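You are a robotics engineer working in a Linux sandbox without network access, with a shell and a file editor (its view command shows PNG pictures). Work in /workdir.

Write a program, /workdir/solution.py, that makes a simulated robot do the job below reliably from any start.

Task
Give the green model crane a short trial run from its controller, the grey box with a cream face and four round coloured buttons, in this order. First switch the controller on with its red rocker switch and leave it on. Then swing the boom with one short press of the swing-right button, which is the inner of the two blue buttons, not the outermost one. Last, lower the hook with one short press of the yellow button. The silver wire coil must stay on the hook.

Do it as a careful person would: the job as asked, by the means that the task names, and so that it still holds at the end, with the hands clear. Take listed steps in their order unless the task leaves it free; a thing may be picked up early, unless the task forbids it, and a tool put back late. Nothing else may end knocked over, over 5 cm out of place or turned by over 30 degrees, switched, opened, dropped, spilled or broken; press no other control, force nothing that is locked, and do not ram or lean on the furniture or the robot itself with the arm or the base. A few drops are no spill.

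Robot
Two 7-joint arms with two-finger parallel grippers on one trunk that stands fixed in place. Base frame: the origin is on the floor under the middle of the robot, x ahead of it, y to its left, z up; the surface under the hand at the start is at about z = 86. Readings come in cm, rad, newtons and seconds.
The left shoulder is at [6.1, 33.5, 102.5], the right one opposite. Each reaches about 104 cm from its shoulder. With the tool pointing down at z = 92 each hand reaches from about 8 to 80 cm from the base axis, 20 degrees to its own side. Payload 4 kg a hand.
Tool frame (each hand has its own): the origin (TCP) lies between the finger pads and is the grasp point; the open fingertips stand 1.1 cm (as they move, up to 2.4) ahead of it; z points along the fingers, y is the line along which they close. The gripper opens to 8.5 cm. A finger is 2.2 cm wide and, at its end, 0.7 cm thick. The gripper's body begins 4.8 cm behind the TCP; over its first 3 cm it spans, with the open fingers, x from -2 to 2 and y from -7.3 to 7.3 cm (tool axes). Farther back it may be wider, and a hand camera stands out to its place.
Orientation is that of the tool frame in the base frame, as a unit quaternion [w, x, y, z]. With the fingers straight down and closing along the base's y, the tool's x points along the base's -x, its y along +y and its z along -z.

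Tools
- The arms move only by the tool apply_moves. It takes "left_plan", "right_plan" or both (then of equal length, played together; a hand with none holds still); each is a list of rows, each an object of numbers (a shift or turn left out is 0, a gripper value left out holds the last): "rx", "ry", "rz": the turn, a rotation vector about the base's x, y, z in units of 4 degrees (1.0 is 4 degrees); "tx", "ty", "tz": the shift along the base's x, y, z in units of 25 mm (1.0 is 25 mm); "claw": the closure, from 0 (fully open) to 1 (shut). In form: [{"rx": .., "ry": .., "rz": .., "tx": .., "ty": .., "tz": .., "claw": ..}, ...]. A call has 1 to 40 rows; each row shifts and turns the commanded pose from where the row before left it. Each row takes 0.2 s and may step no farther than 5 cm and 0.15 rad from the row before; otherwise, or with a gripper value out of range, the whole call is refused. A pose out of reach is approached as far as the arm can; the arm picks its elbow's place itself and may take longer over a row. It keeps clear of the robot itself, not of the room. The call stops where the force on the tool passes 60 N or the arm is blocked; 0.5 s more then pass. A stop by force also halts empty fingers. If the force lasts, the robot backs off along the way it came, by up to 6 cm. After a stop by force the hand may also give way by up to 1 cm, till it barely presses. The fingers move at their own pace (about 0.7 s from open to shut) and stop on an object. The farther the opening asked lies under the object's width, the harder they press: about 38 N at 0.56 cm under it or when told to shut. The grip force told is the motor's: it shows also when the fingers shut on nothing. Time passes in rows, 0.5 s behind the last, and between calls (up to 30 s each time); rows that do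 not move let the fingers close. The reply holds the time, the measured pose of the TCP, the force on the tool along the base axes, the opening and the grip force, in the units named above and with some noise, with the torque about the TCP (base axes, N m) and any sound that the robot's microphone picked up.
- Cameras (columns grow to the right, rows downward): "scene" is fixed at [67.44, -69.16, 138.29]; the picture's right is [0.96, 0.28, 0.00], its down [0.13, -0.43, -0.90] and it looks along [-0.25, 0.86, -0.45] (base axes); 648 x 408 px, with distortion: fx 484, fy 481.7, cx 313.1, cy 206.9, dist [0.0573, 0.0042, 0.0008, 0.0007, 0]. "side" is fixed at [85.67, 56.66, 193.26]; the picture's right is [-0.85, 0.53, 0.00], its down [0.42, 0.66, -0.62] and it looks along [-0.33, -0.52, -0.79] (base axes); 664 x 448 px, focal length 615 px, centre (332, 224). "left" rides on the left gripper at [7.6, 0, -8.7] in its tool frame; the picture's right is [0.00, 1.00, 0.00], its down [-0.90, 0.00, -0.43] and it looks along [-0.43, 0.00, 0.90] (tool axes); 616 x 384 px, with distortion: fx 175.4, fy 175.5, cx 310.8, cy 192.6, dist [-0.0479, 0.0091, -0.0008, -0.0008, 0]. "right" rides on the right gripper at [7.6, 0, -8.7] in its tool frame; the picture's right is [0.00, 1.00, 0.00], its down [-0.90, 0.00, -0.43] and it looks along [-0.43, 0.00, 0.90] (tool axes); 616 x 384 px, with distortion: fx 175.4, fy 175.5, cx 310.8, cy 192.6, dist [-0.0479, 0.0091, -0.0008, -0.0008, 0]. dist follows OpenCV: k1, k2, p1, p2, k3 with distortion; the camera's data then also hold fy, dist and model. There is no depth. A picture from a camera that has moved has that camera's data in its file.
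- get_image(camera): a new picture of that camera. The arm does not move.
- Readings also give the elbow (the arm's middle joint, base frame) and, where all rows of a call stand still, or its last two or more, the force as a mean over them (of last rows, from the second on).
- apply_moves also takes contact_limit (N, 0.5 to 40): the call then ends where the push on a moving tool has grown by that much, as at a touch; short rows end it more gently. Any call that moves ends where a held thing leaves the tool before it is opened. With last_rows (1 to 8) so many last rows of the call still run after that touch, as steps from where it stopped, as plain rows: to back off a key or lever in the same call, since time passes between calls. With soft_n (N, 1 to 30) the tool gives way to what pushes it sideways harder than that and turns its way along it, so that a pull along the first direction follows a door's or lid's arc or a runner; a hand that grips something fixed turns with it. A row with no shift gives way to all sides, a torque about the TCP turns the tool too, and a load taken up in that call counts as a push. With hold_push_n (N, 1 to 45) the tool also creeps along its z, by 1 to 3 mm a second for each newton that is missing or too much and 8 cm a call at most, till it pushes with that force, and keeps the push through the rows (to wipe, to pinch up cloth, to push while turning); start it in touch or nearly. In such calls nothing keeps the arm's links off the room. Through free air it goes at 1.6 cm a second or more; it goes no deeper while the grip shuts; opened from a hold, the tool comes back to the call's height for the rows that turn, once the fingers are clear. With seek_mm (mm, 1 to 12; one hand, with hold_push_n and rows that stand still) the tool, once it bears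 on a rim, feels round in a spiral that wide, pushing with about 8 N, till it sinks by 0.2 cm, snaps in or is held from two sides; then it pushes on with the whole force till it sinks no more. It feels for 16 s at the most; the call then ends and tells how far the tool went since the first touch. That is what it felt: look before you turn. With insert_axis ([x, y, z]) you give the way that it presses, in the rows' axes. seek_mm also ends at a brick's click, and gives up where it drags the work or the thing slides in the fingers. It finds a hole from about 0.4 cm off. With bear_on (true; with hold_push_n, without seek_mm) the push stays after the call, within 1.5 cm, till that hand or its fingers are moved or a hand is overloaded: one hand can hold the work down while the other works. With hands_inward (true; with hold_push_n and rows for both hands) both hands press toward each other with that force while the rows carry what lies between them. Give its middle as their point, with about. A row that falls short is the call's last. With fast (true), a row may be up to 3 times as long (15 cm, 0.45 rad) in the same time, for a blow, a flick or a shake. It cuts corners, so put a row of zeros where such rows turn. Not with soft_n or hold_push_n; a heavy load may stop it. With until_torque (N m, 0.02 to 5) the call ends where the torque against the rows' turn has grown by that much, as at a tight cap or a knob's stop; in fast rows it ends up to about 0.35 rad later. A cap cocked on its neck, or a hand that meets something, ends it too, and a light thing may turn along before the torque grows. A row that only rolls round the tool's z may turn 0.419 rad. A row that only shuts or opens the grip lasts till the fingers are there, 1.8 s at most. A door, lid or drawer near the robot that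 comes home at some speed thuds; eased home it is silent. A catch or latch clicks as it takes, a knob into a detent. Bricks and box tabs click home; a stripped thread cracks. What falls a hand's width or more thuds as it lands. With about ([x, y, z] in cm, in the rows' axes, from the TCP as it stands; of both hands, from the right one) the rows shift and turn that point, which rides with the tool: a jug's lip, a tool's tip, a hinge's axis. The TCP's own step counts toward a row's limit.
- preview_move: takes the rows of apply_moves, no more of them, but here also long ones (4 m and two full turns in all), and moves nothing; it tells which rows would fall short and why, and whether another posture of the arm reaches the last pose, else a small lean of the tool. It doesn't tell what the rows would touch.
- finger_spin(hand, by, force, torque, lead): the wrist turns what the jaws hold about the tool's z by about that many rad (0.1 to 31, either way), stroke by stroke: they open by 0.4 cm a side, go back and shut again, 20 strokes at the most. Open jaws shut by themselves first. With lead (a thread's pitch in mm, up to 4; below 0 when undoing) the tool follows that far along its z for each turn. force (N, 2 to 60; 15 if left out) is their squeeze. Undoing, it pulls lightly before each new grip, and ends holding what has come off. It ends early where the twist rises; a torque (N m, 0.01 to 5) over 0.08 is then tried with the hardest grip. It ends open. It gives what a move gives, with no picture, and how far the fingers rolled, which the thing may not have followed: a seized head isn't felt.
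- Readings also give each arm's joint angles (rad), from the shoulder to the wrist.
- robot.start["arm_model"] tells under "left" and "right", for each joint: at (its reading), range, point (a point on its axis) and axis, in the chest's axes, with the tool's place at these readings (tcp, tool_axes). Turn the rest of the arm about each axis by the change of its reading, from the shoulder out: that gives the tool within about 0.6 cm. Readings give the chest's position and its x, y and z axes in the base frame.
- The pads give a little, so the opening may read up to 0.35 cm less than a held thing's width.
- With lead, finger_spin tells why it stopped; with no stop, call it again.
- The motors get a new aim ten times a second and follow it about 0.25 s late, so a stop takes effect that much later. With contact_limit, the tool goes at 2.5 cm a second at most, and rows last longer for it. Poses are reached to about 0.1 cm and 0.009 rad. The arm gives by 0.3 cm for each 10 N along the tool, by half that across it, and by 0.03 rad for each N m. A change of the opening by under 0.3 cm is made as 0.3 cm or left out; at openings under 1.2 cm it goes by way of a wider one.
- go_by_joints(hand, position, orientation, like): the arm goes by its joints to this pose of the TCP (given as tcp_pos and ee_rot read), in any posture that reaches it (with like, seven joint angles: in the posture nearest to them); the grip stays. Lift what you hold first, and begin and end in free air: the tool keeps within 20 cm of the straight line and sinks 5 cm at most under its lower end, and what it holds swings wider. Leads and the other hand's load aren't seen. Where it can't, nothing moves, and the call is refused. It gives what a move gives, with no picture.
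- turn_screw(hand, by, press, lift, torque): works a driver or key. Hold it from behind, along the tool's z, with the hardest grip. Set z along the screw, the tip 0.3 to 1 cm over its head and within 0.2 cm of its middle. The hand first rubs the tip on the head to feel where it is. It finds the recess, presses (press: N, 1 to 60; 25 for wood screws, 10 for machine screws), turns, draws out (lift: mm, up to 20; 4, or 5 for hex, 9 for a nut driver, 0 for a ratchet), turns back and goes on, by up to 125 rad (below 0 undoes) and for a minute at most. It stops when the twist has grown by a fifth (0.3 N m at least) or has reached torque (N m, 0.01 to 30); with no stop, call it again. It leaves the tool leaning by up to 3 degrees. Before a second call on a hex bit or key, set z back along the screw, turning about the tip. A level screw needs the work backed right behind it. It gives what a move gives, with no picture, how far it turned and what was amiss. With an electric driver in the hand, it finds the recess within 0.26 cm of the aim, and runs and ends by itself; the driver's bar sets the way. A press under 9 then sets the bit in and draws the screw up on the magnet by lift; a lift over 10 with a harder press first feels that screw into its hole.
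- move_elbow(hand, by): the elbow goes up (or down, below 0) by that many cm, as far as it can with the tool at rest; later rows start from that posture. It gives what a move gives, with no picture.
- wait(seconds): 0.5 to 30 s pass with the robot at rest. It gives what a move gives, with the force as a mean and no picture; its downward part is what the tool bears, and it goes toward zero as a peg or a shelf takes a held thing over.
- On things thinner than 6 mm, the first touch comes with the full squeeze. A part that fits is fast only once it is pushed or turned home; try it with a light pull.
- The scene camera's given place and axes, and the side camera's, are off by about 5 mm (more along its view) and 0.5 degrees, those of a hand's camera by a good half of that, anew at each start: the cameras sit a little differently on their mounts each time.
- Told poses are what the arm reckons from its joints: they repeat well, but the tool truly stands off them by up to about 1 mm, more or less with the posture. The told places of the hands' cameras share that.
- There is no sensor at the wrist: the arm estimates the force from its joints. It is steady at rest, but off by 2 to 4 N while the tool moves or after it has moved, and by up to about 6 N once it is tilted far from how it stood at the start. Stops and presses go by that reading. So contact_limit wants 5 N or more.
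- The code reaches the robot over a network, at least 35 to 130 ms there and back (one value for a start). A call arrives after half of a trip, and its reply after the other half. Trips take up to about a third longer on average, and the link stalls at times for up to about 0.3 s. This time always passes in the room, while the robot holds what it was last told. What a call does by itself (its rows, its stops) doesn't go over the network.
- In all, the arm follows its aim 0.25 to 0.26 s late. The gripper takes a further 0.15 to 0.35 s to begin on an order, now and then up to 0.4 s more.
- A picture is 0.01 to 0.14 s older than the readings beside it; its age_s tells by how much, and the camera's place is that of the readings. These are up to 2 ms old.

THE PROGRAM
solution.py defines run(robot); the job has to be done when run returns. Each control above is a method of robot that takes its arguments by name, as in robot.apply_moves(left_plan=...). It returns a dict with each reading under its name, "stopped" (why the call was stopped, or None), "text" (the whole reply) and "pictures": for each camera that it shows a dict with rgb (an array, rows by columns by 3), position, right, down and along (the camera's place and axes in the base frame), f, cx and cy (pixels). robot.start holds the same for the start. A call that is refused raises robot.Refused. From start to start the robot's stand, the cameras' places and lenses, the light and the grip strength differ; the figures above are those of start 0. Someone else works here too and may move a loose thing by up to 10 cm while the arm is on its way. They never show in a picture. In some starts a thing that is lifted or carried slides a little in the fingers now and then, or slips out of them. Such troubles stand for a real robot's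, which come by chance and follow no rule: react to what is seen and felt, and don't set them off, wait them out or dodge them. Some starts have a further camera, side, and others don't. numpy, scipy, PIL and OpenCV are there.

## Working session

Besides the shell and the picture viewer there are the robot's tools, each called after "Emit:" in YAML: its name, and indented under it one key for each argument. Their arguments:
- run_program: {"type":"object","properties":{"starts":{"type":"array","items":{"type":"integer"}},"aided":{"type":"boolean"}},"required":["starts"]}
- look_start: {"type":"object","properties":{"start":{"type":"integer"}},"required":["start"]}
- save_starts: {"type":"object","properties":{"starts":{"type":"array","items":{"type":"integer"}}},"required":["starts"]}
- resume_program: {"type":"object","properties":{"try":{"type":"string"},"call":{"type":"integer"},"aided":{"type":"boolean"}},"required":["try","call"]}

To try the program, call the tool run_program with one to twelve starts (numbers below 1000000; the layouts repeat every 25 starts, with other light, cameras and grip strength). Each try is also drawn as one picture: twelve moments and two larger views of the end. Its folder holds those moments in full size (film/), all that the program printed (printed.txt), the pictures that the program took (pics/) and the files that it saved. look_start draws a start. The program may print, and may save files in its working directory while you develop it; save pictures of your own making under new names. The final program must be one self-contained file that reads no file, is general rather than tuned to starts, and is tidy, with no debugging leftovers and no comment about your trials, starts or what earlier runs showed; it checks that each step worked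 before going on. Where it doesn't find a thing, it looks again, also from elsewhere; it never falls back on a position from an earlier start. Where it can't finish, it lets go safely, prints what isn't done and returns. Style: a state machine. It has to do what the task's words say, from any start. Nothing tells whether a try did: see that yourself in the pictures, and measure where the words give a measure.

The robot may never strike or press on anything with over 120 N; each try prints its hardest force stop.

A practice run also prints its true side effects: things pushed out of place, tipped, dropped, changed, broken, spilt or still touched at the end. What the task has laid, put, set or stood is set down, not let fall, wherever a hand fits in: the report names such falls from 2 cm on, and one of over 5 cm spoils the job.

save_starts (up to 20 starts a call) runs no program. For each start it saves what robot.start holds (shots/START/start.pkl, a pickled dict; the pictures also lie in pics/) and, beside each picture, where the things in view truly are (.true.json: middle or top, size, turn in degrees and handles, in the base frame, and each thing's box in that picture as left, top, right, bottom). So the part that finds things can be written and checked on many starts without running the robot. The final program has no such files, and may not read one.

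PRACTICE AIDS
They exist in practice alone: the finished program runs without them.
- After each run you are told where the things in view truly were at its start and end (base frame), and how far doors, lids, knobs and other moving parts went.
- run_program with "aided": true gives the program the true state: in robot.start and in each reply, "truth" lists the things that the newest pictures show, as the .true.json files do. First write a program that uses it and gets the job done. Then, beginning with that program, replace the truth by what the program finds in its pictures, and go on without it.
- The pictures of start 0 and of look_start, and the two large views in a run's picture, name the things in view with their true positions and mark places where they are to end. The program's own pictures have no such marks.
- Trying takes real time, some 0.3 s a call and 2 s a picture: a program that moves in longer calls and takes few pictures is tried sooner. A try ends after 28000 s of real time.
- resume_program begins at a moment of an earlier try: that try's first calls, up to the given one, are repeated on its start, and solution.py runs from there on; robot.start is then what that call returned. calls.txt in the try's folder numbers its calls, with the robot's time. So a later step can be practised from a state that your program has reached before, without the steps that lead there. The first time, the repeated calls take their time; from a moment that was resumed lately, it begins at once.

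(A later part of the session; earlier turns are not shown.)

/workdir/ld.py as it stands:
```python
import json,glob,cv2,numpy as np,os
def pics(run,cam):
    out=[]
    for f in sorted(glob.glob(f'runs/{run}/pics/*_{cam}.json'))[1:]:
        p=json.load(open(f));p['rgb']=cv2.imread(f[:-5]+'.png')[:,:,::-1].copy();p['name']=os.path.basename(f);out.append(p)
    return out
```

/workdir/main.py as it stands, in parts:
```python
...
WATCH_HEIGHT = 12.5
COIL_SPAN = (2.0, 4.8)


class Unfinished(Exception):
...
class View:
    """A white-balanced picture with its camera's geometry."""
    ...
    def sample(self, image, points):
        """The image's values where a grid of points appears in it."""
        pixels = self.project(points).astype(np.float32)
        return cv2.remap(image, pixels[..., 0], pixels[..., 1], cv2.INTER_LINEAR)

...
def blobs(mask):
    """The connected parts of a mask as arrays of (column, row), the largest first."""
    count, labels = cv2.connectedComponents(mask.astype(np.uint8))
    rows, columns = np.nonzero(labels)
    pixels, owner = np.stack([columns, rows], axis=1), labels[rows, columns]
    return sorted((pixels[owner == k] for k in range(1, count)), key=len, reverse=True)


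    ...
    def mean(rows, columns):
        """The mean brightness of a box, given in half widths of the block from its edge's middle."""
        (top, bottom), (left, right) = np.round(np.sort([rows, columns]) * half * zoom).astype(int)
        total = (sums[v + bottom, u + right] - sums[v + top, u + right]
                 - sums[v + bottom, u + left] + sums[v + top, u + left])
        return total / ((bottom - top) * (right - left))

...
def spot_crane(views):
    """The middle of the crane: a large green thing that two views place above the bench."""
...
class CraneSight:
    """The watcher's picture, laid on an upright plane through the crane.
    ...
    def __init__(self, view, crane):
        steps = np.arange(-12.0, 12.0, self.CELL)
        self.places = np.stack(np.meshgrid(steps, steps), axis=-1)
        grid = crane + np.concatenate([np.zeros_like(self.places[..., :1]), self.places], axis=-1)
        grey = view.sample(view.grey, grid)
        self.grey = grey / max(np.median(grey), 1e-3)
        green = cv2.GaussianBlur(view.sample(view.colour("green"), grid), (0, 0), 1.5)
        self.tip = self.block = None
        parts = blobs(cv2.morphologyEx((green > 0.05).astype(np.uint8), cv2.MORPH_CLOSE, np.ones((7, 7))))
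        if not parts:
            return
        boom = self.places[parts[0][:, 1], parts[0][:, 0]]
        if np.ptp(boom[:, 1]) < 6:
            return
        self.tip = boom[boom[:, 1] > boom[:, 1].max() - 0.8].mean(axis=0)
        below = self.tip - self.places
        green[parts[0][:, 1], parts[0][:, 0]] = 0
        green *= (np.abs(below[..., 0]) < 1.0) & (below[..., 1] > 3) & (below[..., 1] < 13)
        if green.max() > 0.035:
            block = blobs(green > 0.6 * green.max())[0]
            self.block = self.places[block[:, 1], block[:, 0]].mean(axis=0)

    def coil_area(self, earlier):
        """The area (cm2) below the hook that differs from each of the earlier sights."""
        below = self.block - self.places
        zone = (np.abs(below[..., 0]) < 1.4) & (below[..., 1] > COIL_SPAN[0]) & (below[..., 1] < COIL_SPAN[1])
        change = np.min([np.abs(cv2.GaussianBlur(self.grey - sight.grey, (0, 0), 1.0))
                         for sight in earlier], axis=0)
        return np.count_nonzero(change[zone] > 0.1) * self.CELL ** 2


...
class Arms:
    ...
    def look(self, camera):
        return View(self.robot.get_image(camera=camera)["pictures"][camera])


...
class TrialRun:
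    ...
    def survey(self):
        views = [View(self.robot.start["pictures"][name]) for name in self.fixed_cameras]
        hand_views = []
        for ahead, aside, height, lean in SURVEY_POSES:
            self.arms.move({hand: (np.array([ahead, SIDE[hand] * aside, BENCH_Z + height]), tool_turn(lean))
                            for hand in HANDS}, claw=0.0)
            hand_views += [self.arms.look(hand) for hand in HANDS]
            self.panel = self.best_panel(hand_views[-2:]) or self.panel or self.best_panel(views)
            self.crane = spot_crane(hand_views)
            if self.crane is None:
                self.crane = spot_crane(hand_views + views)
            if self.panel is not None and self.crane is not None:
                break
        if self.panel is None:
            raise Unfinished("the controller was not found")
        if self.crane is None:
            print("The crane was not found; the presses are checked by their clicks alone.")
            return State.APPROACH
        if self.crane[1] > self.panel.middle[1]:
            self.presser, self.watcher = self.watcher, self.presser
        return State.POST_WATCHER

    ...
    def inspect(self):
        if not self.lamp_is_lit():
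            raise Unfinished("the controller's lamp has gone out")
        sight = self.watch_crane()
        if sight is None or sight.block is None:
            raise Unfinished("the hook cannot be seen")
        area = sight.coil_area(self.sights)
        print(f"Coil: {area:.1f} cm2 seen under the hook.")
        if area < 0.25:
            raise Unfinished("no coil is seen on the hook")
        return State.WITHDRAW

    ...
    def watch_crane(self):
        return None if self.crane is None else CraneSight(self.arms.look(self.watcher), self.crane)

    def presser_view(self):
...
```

View /workdir/v/a.png

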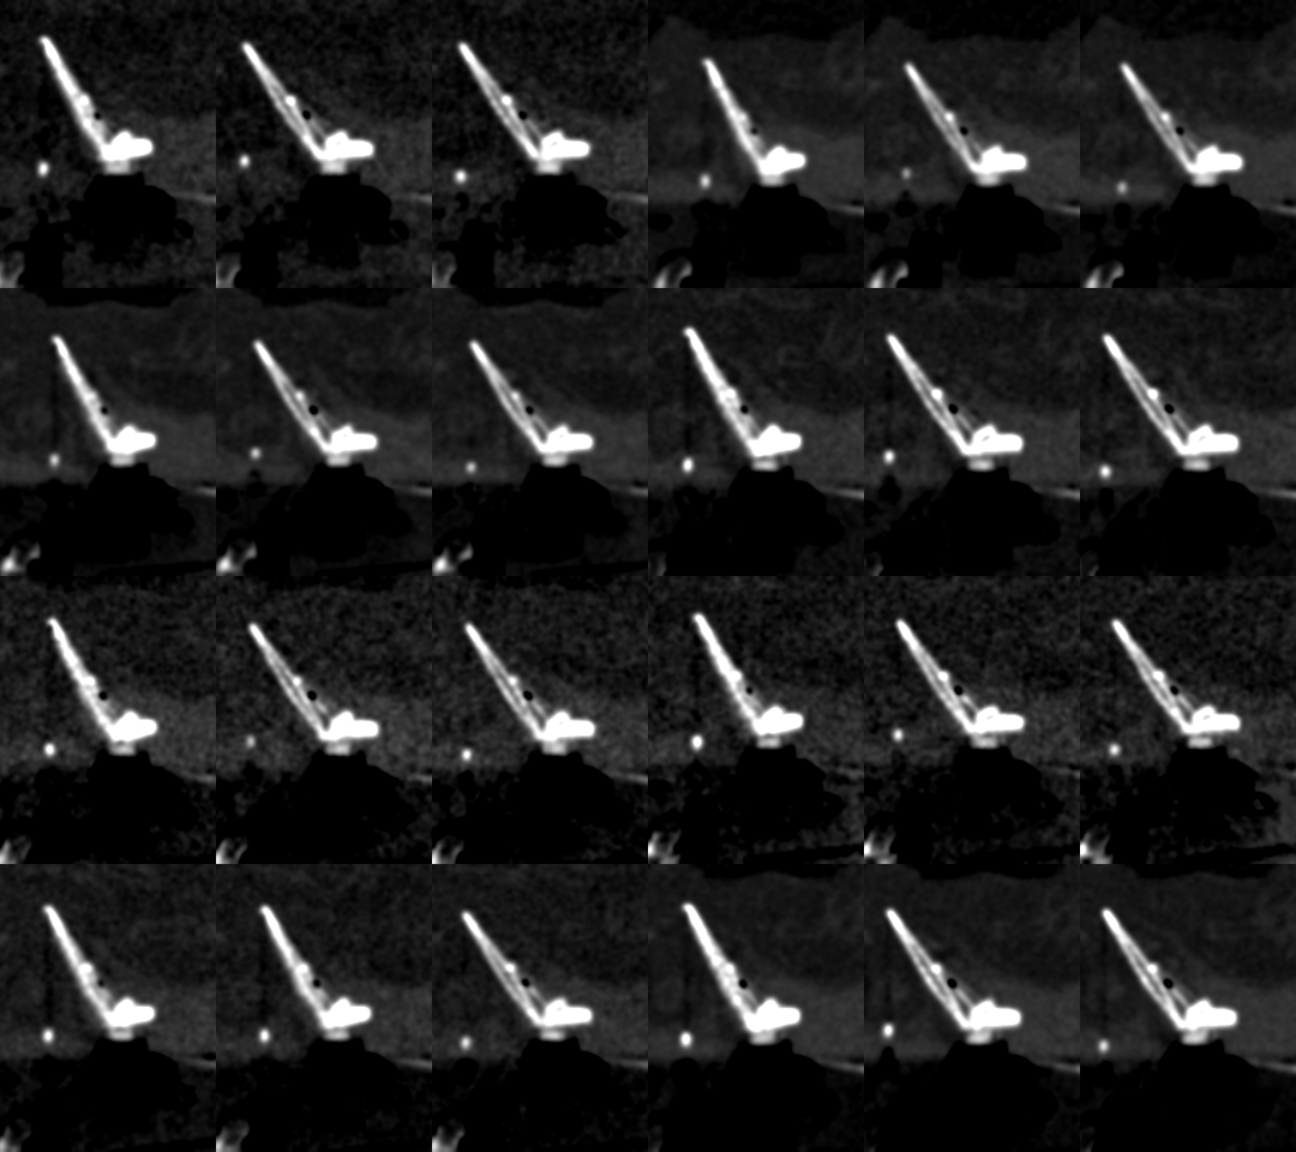

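```bash
cd /workdir && python3 - <<'E'
s=open('main.py').read()
a=s.index("        grey = view.sample(view.grey, grid)\n")
b=s.index("    def coil_area")
s=s[:a]+'''        rgb = view.sample(view.rgb, grid)
        self.grey = rgb.mean(axis=2) / max(np.median(rgb), 1e-3)
        r, g, b = cv2.split(rgb)
        green = cv2.GaussianBlur(g - np.maximum(r, (r + b) / 2), (0, 0), 2.0)
        self.tip = self.find_tip(green - np.median(green))
        self.block = None if self.tip is None else self.find_block(green)

    def find_tip(self, green):
        parts = blobs(green > 0.15 * np.percentile(green, 99.7))
        if not parts:
            return None
        boom = self.places[parts[0][:, 1], parts[0][:, 0]]
        if np.ptp(boom[:, 1]) < 6:
            return None
        return boom[boom[:, 1] > boom[:, 1].max() - 0.8].mean(axis=0)

    def find_block(self, green):
        """The green dot that stands out most along the rope under the tip."""
        below = self.tip - self.places
        rope = (np.abs(below[..., 0]) < 0.8) & (below[..., 1] > 4) & (below[..., 1] < 13)
        dots = green - cv2.medianBlur(cv2.resize(green, None, fx=0.25, fy=0.25), 5).repeat(4, 0).repeat(4, 1)
        if not rope.any():
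            return None
        peak = dots[rope].max()
        self.dbg = peak, np.median(np.abs(dots[rope]))
        if peak < 6 * np.median(np.abs(dots[rope])):
            return None
        dot = max(blobs(rope & (dots > 0.6 * peak)), key=lambda b: dots[b[:, 1], b[:, 0]].sum())
        return self.places[dot[:, 1], dot[:, 0]].mean(axis=0)

'''+s[b:]
open('main.py','w').write(s)
E
cat > cr2.py <<'E'
from ld import *
import main as S, sys
np.set_printoptions(precision=2,suppress=True,linewidth=200)
for pat in sys.argv[1:]:
  for d in sorted(glob.glob(f'runs/{pat}_start*')):
    run=d[5:]
    L=pics(run,'left');R=pics(run,'right')
    cr=S.spot_crane([S.View(L[0]),S.View(R[0])])
    sg=[S.CraneSight(S.View(p),cr) for p in R[1:]]
    print(run,'|'.join(f"{s.tip} {None if s.block is None else s.tip-s.block} {s.dbg[0]:.3f} {s.dbg[0]/s.dbg[1]:.0f}" for s in (sg[0],sg[-4],sg[-2],sg[-1])))
E
python3 cr2.py 007 009
```

```text
007_start0 [4.78 8.14] [-0.16 10.51] 0.068 36|[4.75 8.12] [-0.15 10.47] 0.068 36|[5.97 7.63] [-0.18  9.4 ] 0.041 24|[5.97 7.63] [-0.16 10.57] 0.051 35
007_start1 [5.5  8.32] [-0.27 10.97] 0.083 55|[6.61 7.83] [-0.32  9.75] 0.073 38|[6.62 7.83] [-0.36 11.09] 0.046 31|[6.62 7.83] [-0.35 11.05] 0.049 32
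007_start2 [4.24 7.64] [-0.31 10.03] 0.052 33|[5.44 7.15] [-0.32  8.93] 0.040 29|[5.42 7.14] [-0.33 10.11] 0.040 28|[5.42 7.13] [-0.36 10.07] 0.039 31
007_start3 [5.49 8.94] [-0.2  11.18] 0.073 41|[6.66 8.34] [-0.27  9.84] 0.060 31|[6.65 8.34] [-0.29 11.09] 0.058 31|[6.68 8.33] [-0.26 11.09] 0.057 35
009_start11 [4.66 8.45] [-0.18 10.31] 0.082 44|[5.77 7.94] [-0.34  9.24] 0.060 32|[5.78 7.93] [-0.32 10.45] 0.058 26|[5.81 7.95] [-0.26 10.48] 0.058 26
009_start2 [4.11 7.56] [-0.32  9.93] 0.058 37|[5.32 7.15] [-0.33  8.95] 0.043 33|[5.32 7.15] [-0.34 10.15] 0.044 36|[5.31 7.14] [-0.36 10.13] 0.041 36
009_start3 [5.38 8.26] [-0.27 11.02] 0.075 46|[6.57 7.74] [-0.28  9.84] 0.062 32|[6.55 7.74] [-0.28 11.07] 0.054 30|[6.55 7.73] [-0.27 11.08] 0.061 44
009_start5 [5.1  8.54] [-0.25 10.68] 0.066 43|[6.28 8.02] [-0.29  9.48] 0.062 38|[6.22 7.94] [-0.33 10.66] 0.060 27|[6.27 8.03] [-0.31 10.77] 0.060 35
009_start8 [4.52 8.06] [-0.28 10.57] 0.072 30|[5.73 7.63] [-0.32  9.46] 0.038 18|[5.71 7.54] [-0.37 10.51] 0.058 29|[5.74 7.63] [-0.31 10.59] 0.062 30
009_start9 [3.88 6.72] [-0.26  9.87] 0.054 29|[5.1  6.33] [-0.3   8.82] 0.030 21|[5.11 6.33] [-0.3  10.03] 0.032 28|[5.11 6.32] [-0.33 10.02] 0.034 29
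```

```bash
cd /workdir && python3 - <<'E'
s=open('main.py').read()
a=s.index("    def find_block")
b=s.index("    def coil_area")
s=s[:a]+'''    def find_block(self, green):
        """The green dot that stands out most along the rope under the tip."""
        below = self.tip - self.places
        rope = (np.abs(below[..., 0]) < 0.8) & (below[..., 1] > 4) & (below[..., 1] < 13)
        dots = green - cv2.GaussianBlur(green, (0, 0), 8.0)
        self.dbg = dots[rope].max(), np.median(np.abs(dots[rope]))
        if not rope.any() or dots[rope].max() <= 6 * np.median(np.abs(dots[rope])):
            return None
        dot = max(blobs(rope & (dots > 0.6 * dots[rope].max())), key=lambda b: dots[b[:, 1], b[:, 0]].sum())
        return self.places[dot[:, 1], dot[:, 0]].mean(axis=0)

'''+s[b:]
open('main.py','w').write(s)
E
python3 cr2.py 007 009
cat > cr3.py <<'E'
from ld import *
import main as S, sys
for pat in sys.argv[1:]:
  for d in sorted(glob.glob(f'runs/{pat}_start*')):
    run=d[5:]
    L=pics(run,'left');R=pics(run,'right')
    cr=S.spot_crane([S.View(L[0]),S.View(R[0])])
    sg=[S.CraneSight(S.View(p),cr) for p in R[-5:]]
    f=sg[4];real=f.coil_area([sg[0],sg[2]]);b=f.block.copy();ctl=[]
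    for dy in (3,-5,-7):
        f.block=b+[dy,0];ctl.append(round(f.coil_area([sg[0],sg[2]]),2))
    print(run,round(real,2),ctl)
E
python3 cr3.py 009; python3 -c "
import json;d=json.load(open('shots/0/pics/000_scene.true.json')) if __import__('os').path.exists('shots/0/pics/000_scene.true.json') else None;print(d)" | cut -c1-2500; ls shots/0 shots/0/pics
```

```text
007_start0 [4.78 8.14] [-0.15 10.52] 0.060 18|[4.75 8.12] [-0.15 10.49] 0.061 20|[5.97 7.63] [-0.17  9.41] 0.038 16|[5.97 7.63] [-0.17 10.57] 0.048 22
007_start1 [5.5  8.32] [-0.28 10.98] 0.076 27|[6.61 7.83] [-0.32  9.74] 0.065 22|[6.62 7.83] [-0.35 11.11] 0.043 22|[6.62 7.83] [-0.35 11.06] 0.046 25
007_start2 [4.24 7.64] [-0.31 10.04] 0.047 16|[5.44 7.15] [-0.34  8.95] 0.037 16|[5.42 7.14] [-0.33 10.11] 0.037 17|[5.42 7.13] [-0.38 10.08] 0.037 19
007_start3 [5.49 8.94] [-0.19 11.18] 0.066 21|[6.66 8.34] [-0.28  9.84] 0.055 19|[6.65 8.34] [-0.29 11.11] 0.054 23|[6.68 8.33] [-0.26 11.11] 0.054 24
009_start11 [4.66 8.45] [-0.18 10.32] 0.073 21|[5.77 7.94] [-0.34  9.24] 0.055 20|[5.78 7.93] [-0.32 10.45] 0.054 21|[5.81 7.95] [-0.25 10.47] 0.053 18
009_start2 [4.11 7.56] [-0.33  9.96] 0.054 18|[5.32 7.15] [-0.33  8.98] 0.041 18|[5.32 7.15] [-0.34 10.17] 0.041 22|[5.31 7.14] [-0.36 10.15] 0.038 22
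009_start3 [5.38 8.26] [-0.27 11.03] 0.069 21|[6.57 7.74] [-0.28  9.84] 0.057 19|[6.55 7.74] [-0.3  11.07] 0.051 24|[6.55 7.73] [-0.28 11.08] 0.056 26
009_start5 [5.1  8.54] [-0.25 10.67] 0.059 18|[6.28 8.02] [-0.28  9.5 ] 0.056 23|[6.22 7.94] [-0.33 10.67] 0.054 20|[6.27 8.03] [-0.28 10.78] 0.057 26
009_start8 [4.52 8.06] [-0.28 10.54] 0.070 19|[5.73 7.63] [-0.32  9.48] 0.035 14|[5.71 7.54] [-0.38 10.52] 0.054 21|[5.74 7.63] [-0.31 10.6 ] 0.057 24
009_start9 [3.88 6.72] [-0.28  9.89] 0.050 15|[5.1  6.33] [-0.3   8.83] 0.028 13|[5.11 6.33] [-0.32 10.04] 0.031 16|[5.11 6.32] [-0.33 10.02] 0.032 18
009_start11 1.59 [np.float64(0.0), np.float64(0.16), np.float64(0.17)]
009_start2 1.59 [np.float64(0.0), np.float64(0.43), np.float64(0.32)]
009_start3 1.94 [np.float64(0.0), np.float64(0.0), np.float64(0.0)]
009_start5 1.73 [np.float64(0.0), np.float64(0.0), np.float64(0.08)]
009_start8 1.66 [np.float64(0.0), np.float64(0.0), np.float64(0.07)]
009_start9 1.28 [np.float64(0.0), np.float64(0.0), np.float64(0.0)]
{'time_s': 0.0, 'things': [{'name': 'crane power switch', 'centre': [62.9, 7.3, 90.3], 'handles': [[62.9, 7.3, 90.6]], 'moves': 'turns', 'axis': [1.0, 0.0, 0.0], 'pivot': [62.9, 7.2, 90.0], 'now': -12.0, 'shut_open': [-12.0, 12.0], 'box': [407, 259, 415, 267]}, {'name': 'swing right button', 'centre': [59.2, 4.4, 90.3], 'handles': [[59.2, 4.4, 90.6]], 'moves': 'slides', 'axis': [0.0, 0.0, -1.0], 'now': -0.0, 'shut_open': [0.0, 0.3], 'box': [383, 264, 393, 272]}, {'name': 'hook down button', 'centre': [59.2, -3.0, 90.3], 'handles': [[59.2, -3.0, 90.6]], 'moves': 'slides', 'axis': [0.0, 0.0, -1.0], 'now': -0.0, 'shut_open': [0.0, 0.3], 'box': [377, 288, 387, 296]}, {'name': 'solder coil', 'centre': [67.3, -20.5, 91.7], 'size': [2.0, 0.3, 2.5], 'yaw': -118.0, 'tilt': 0, 'foot_top_z':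 [90.4, 93.0], 'box': [419, 364, 430, 382]}, {'name': 'swing left button', 'centre': [59.2, 7.4, 90.3], 'handles': [[59.2, 7.4, 90.6]], 'moves': 'slides', 'axis': [0.0, 0.0, -1.0], 'now': -0.0, 'shut_open': [0.0, 0.3], 'box': [386, 255, 395, 263]}, {'name': 'hook up button', 'centre': [59.2, 0.0, 90.3], 'handles': [[59.2, 0.0, 90.6]], 'moves': 'slides', 'axis': [0.0, 0.0, -1.0], 'now': -0.0, 'shut_open': [0.0, 0.3], 'box': [379, 277, 390, 286]}, {'name': 'speed dial', 'centre': [62.7, -2.5, 90.7], 'handles': [[62.7, -2.5, 91.1]], 'moves': 'turns', 'axis': [0.0, 0.0, -1.0], 'pivot': [62.7, -2.5, 90.0], 'now': -0.0, 'shut_open': [-60.0, 60.0], 'box': [397, 286, 409, 299]}, {'name': 'crane hook', 'centre': [67.3, -20.5, 93.7], 'moves': 'turns', 'axis': [0.47, 0.88, 0.0], 'pivot': [67.3, -20.5, 94.3], 'now': -0.0, 'shut_open': [-100.0, 100.0], 'box': [423, 356, 429, 367]}, {'name': 'crane controller', 'centre': [60.8, 2.2, 88.0], 'size': [16.2, 9.4, 4.0], 'yaw': -90.0, 'tilt': 0, 'foot_top_z': [86.0, 90.0], 'box': [359, 252, 427, 327]}, {'name': 'control cable', 'centre': [61.7, -12.7, 86.3], 'corners': [[65.1, -18.1, 86.3], [60.8, -5.6, 87.0], [60.8, -5.6, 87.0], [62.9, -17.6, 86.2]], 'top_z': 87.0, 'box': [379, 321, 390, 381]}, {'name': 'crane controller cord', 'centre': [56.7, 35.1, 87.0], 'corners': [[60.8, 9.9, 87.2], [57.3, 54.0, 91.4], [54.1, 54.4, 88.1], [60.8, 9.9, 87.2]], 'top_z': 92.0, 'box': [389, 161, 408, 256]}, {'name': 'connector box', 'centre': [65.2, -20.9, 88.0], 'size': [2.0, 4.0, 4.0], 'yaw': -85.0, 'tilt': 0, 'foot_top_z': [86.0, 90.0], 'box': [388, 374, 422, 412]}, {'name': 'blue shop towel', 'centre': [42.3, 46.3, 86.1], 'corners': [[52.3, 37.0, 86.1], [51.5, 5
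shots/0:
pics
start.pkl

shots/0/pics:
000_left.json
000_left.png
000_left.true.json
000_right.json
000_right.png
000_right.true.json
000_scene.json
000_scene.png
000_scene.true.json
000_side.json
000_side.png
000_side.true.json
```

```bash
cd /workdir && python3 - <<'E'
s=open('main.py').read()
s=s.replace("        self.dbg = dots[rope].max(), np.median(np.abs(dots[rope]))\n","")
s=s.replace("COIL_SPAN = (2.0, 4.8)\n","COIL_SPAN = (2.0, 4.8)\nCOIL_MIN_AREA = 0.7\n")
s=s.replace("if area < 0.25:","if area < COIL_MIN_AREA:")
s=s.replace('''        return None if self.crane is None else CraneSight(self.arms.look(self.watcher), self.crane)
''','''        if self.crane is None:
            return None
        for _ in range(3):
            sight = CraneSight(self.arms.look(self.watcher), self.crane)
            if sight.block is not None:
                break
        return sight
''')
s=s.replace('''    def find_tip(self, green):
''','''    def find_tip(self, green):
        """The top of the largest green shape, if that is as tall as a boom."""
''')
open('main.py','w').write(s)
E
cp main.py solution.py; python3 ev.py 009
```

```text
2 +++++-+ [-0.07 -0.2 ] 0.05 err [ 0.19 -0.21 -0.42] moved [-0.01 -0.01] lamp [0.49 0.42 1.27 1.28] boom 1.3 0.01 hook 1.18 -0.01 coil 1.59
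3 +++++-+ [-0.04 -0.34] 0.05 err [ 0.05 -0.12 -0.18] moved [ 0.01 -0.01] lamp [0.19 0.28 1.3  1.31] boom 1.29 0.02 hook 1.22 0.02 coil 1.94
5 +++++-+ [-0.17 -0.31] 0.04 err [-0.42 -0.03  0.01] moved [ 0.   -0.01] lamp [0.54 0.4  1.32 1.31] boom 1.28 0.08 hook 1.26 0.03 coil 1.73
8 +++++-+ [ 0.04 -0.07] 0.02 err [-0.09  0.04 -0.02] moved [ 0.01 -0.01] lamp [0.37 0.35 1.22 1.22] boom 1.34 0.08 hook 1.21 -0.01 coil 1.66
9 +++++-+ [ 0.22 -0.22] 0.04 err [-0.29 -0.06 -0.06] moved [-0.06  0.01] lamp [0.22 0.28 1.16 1.1 ] boom 1.29 0.02 hook 1.19 -0.0 coil 1.28
11 +++++-+ [-0.07  0.14] 0.02 err [-0.33 -0.15 -0.32] moved [ 0.02 -0.01] lamp [0.38 0.33 1.17 1.13] boom 1.24 0.04 hook 1.21 0.01 coil 1.59
```

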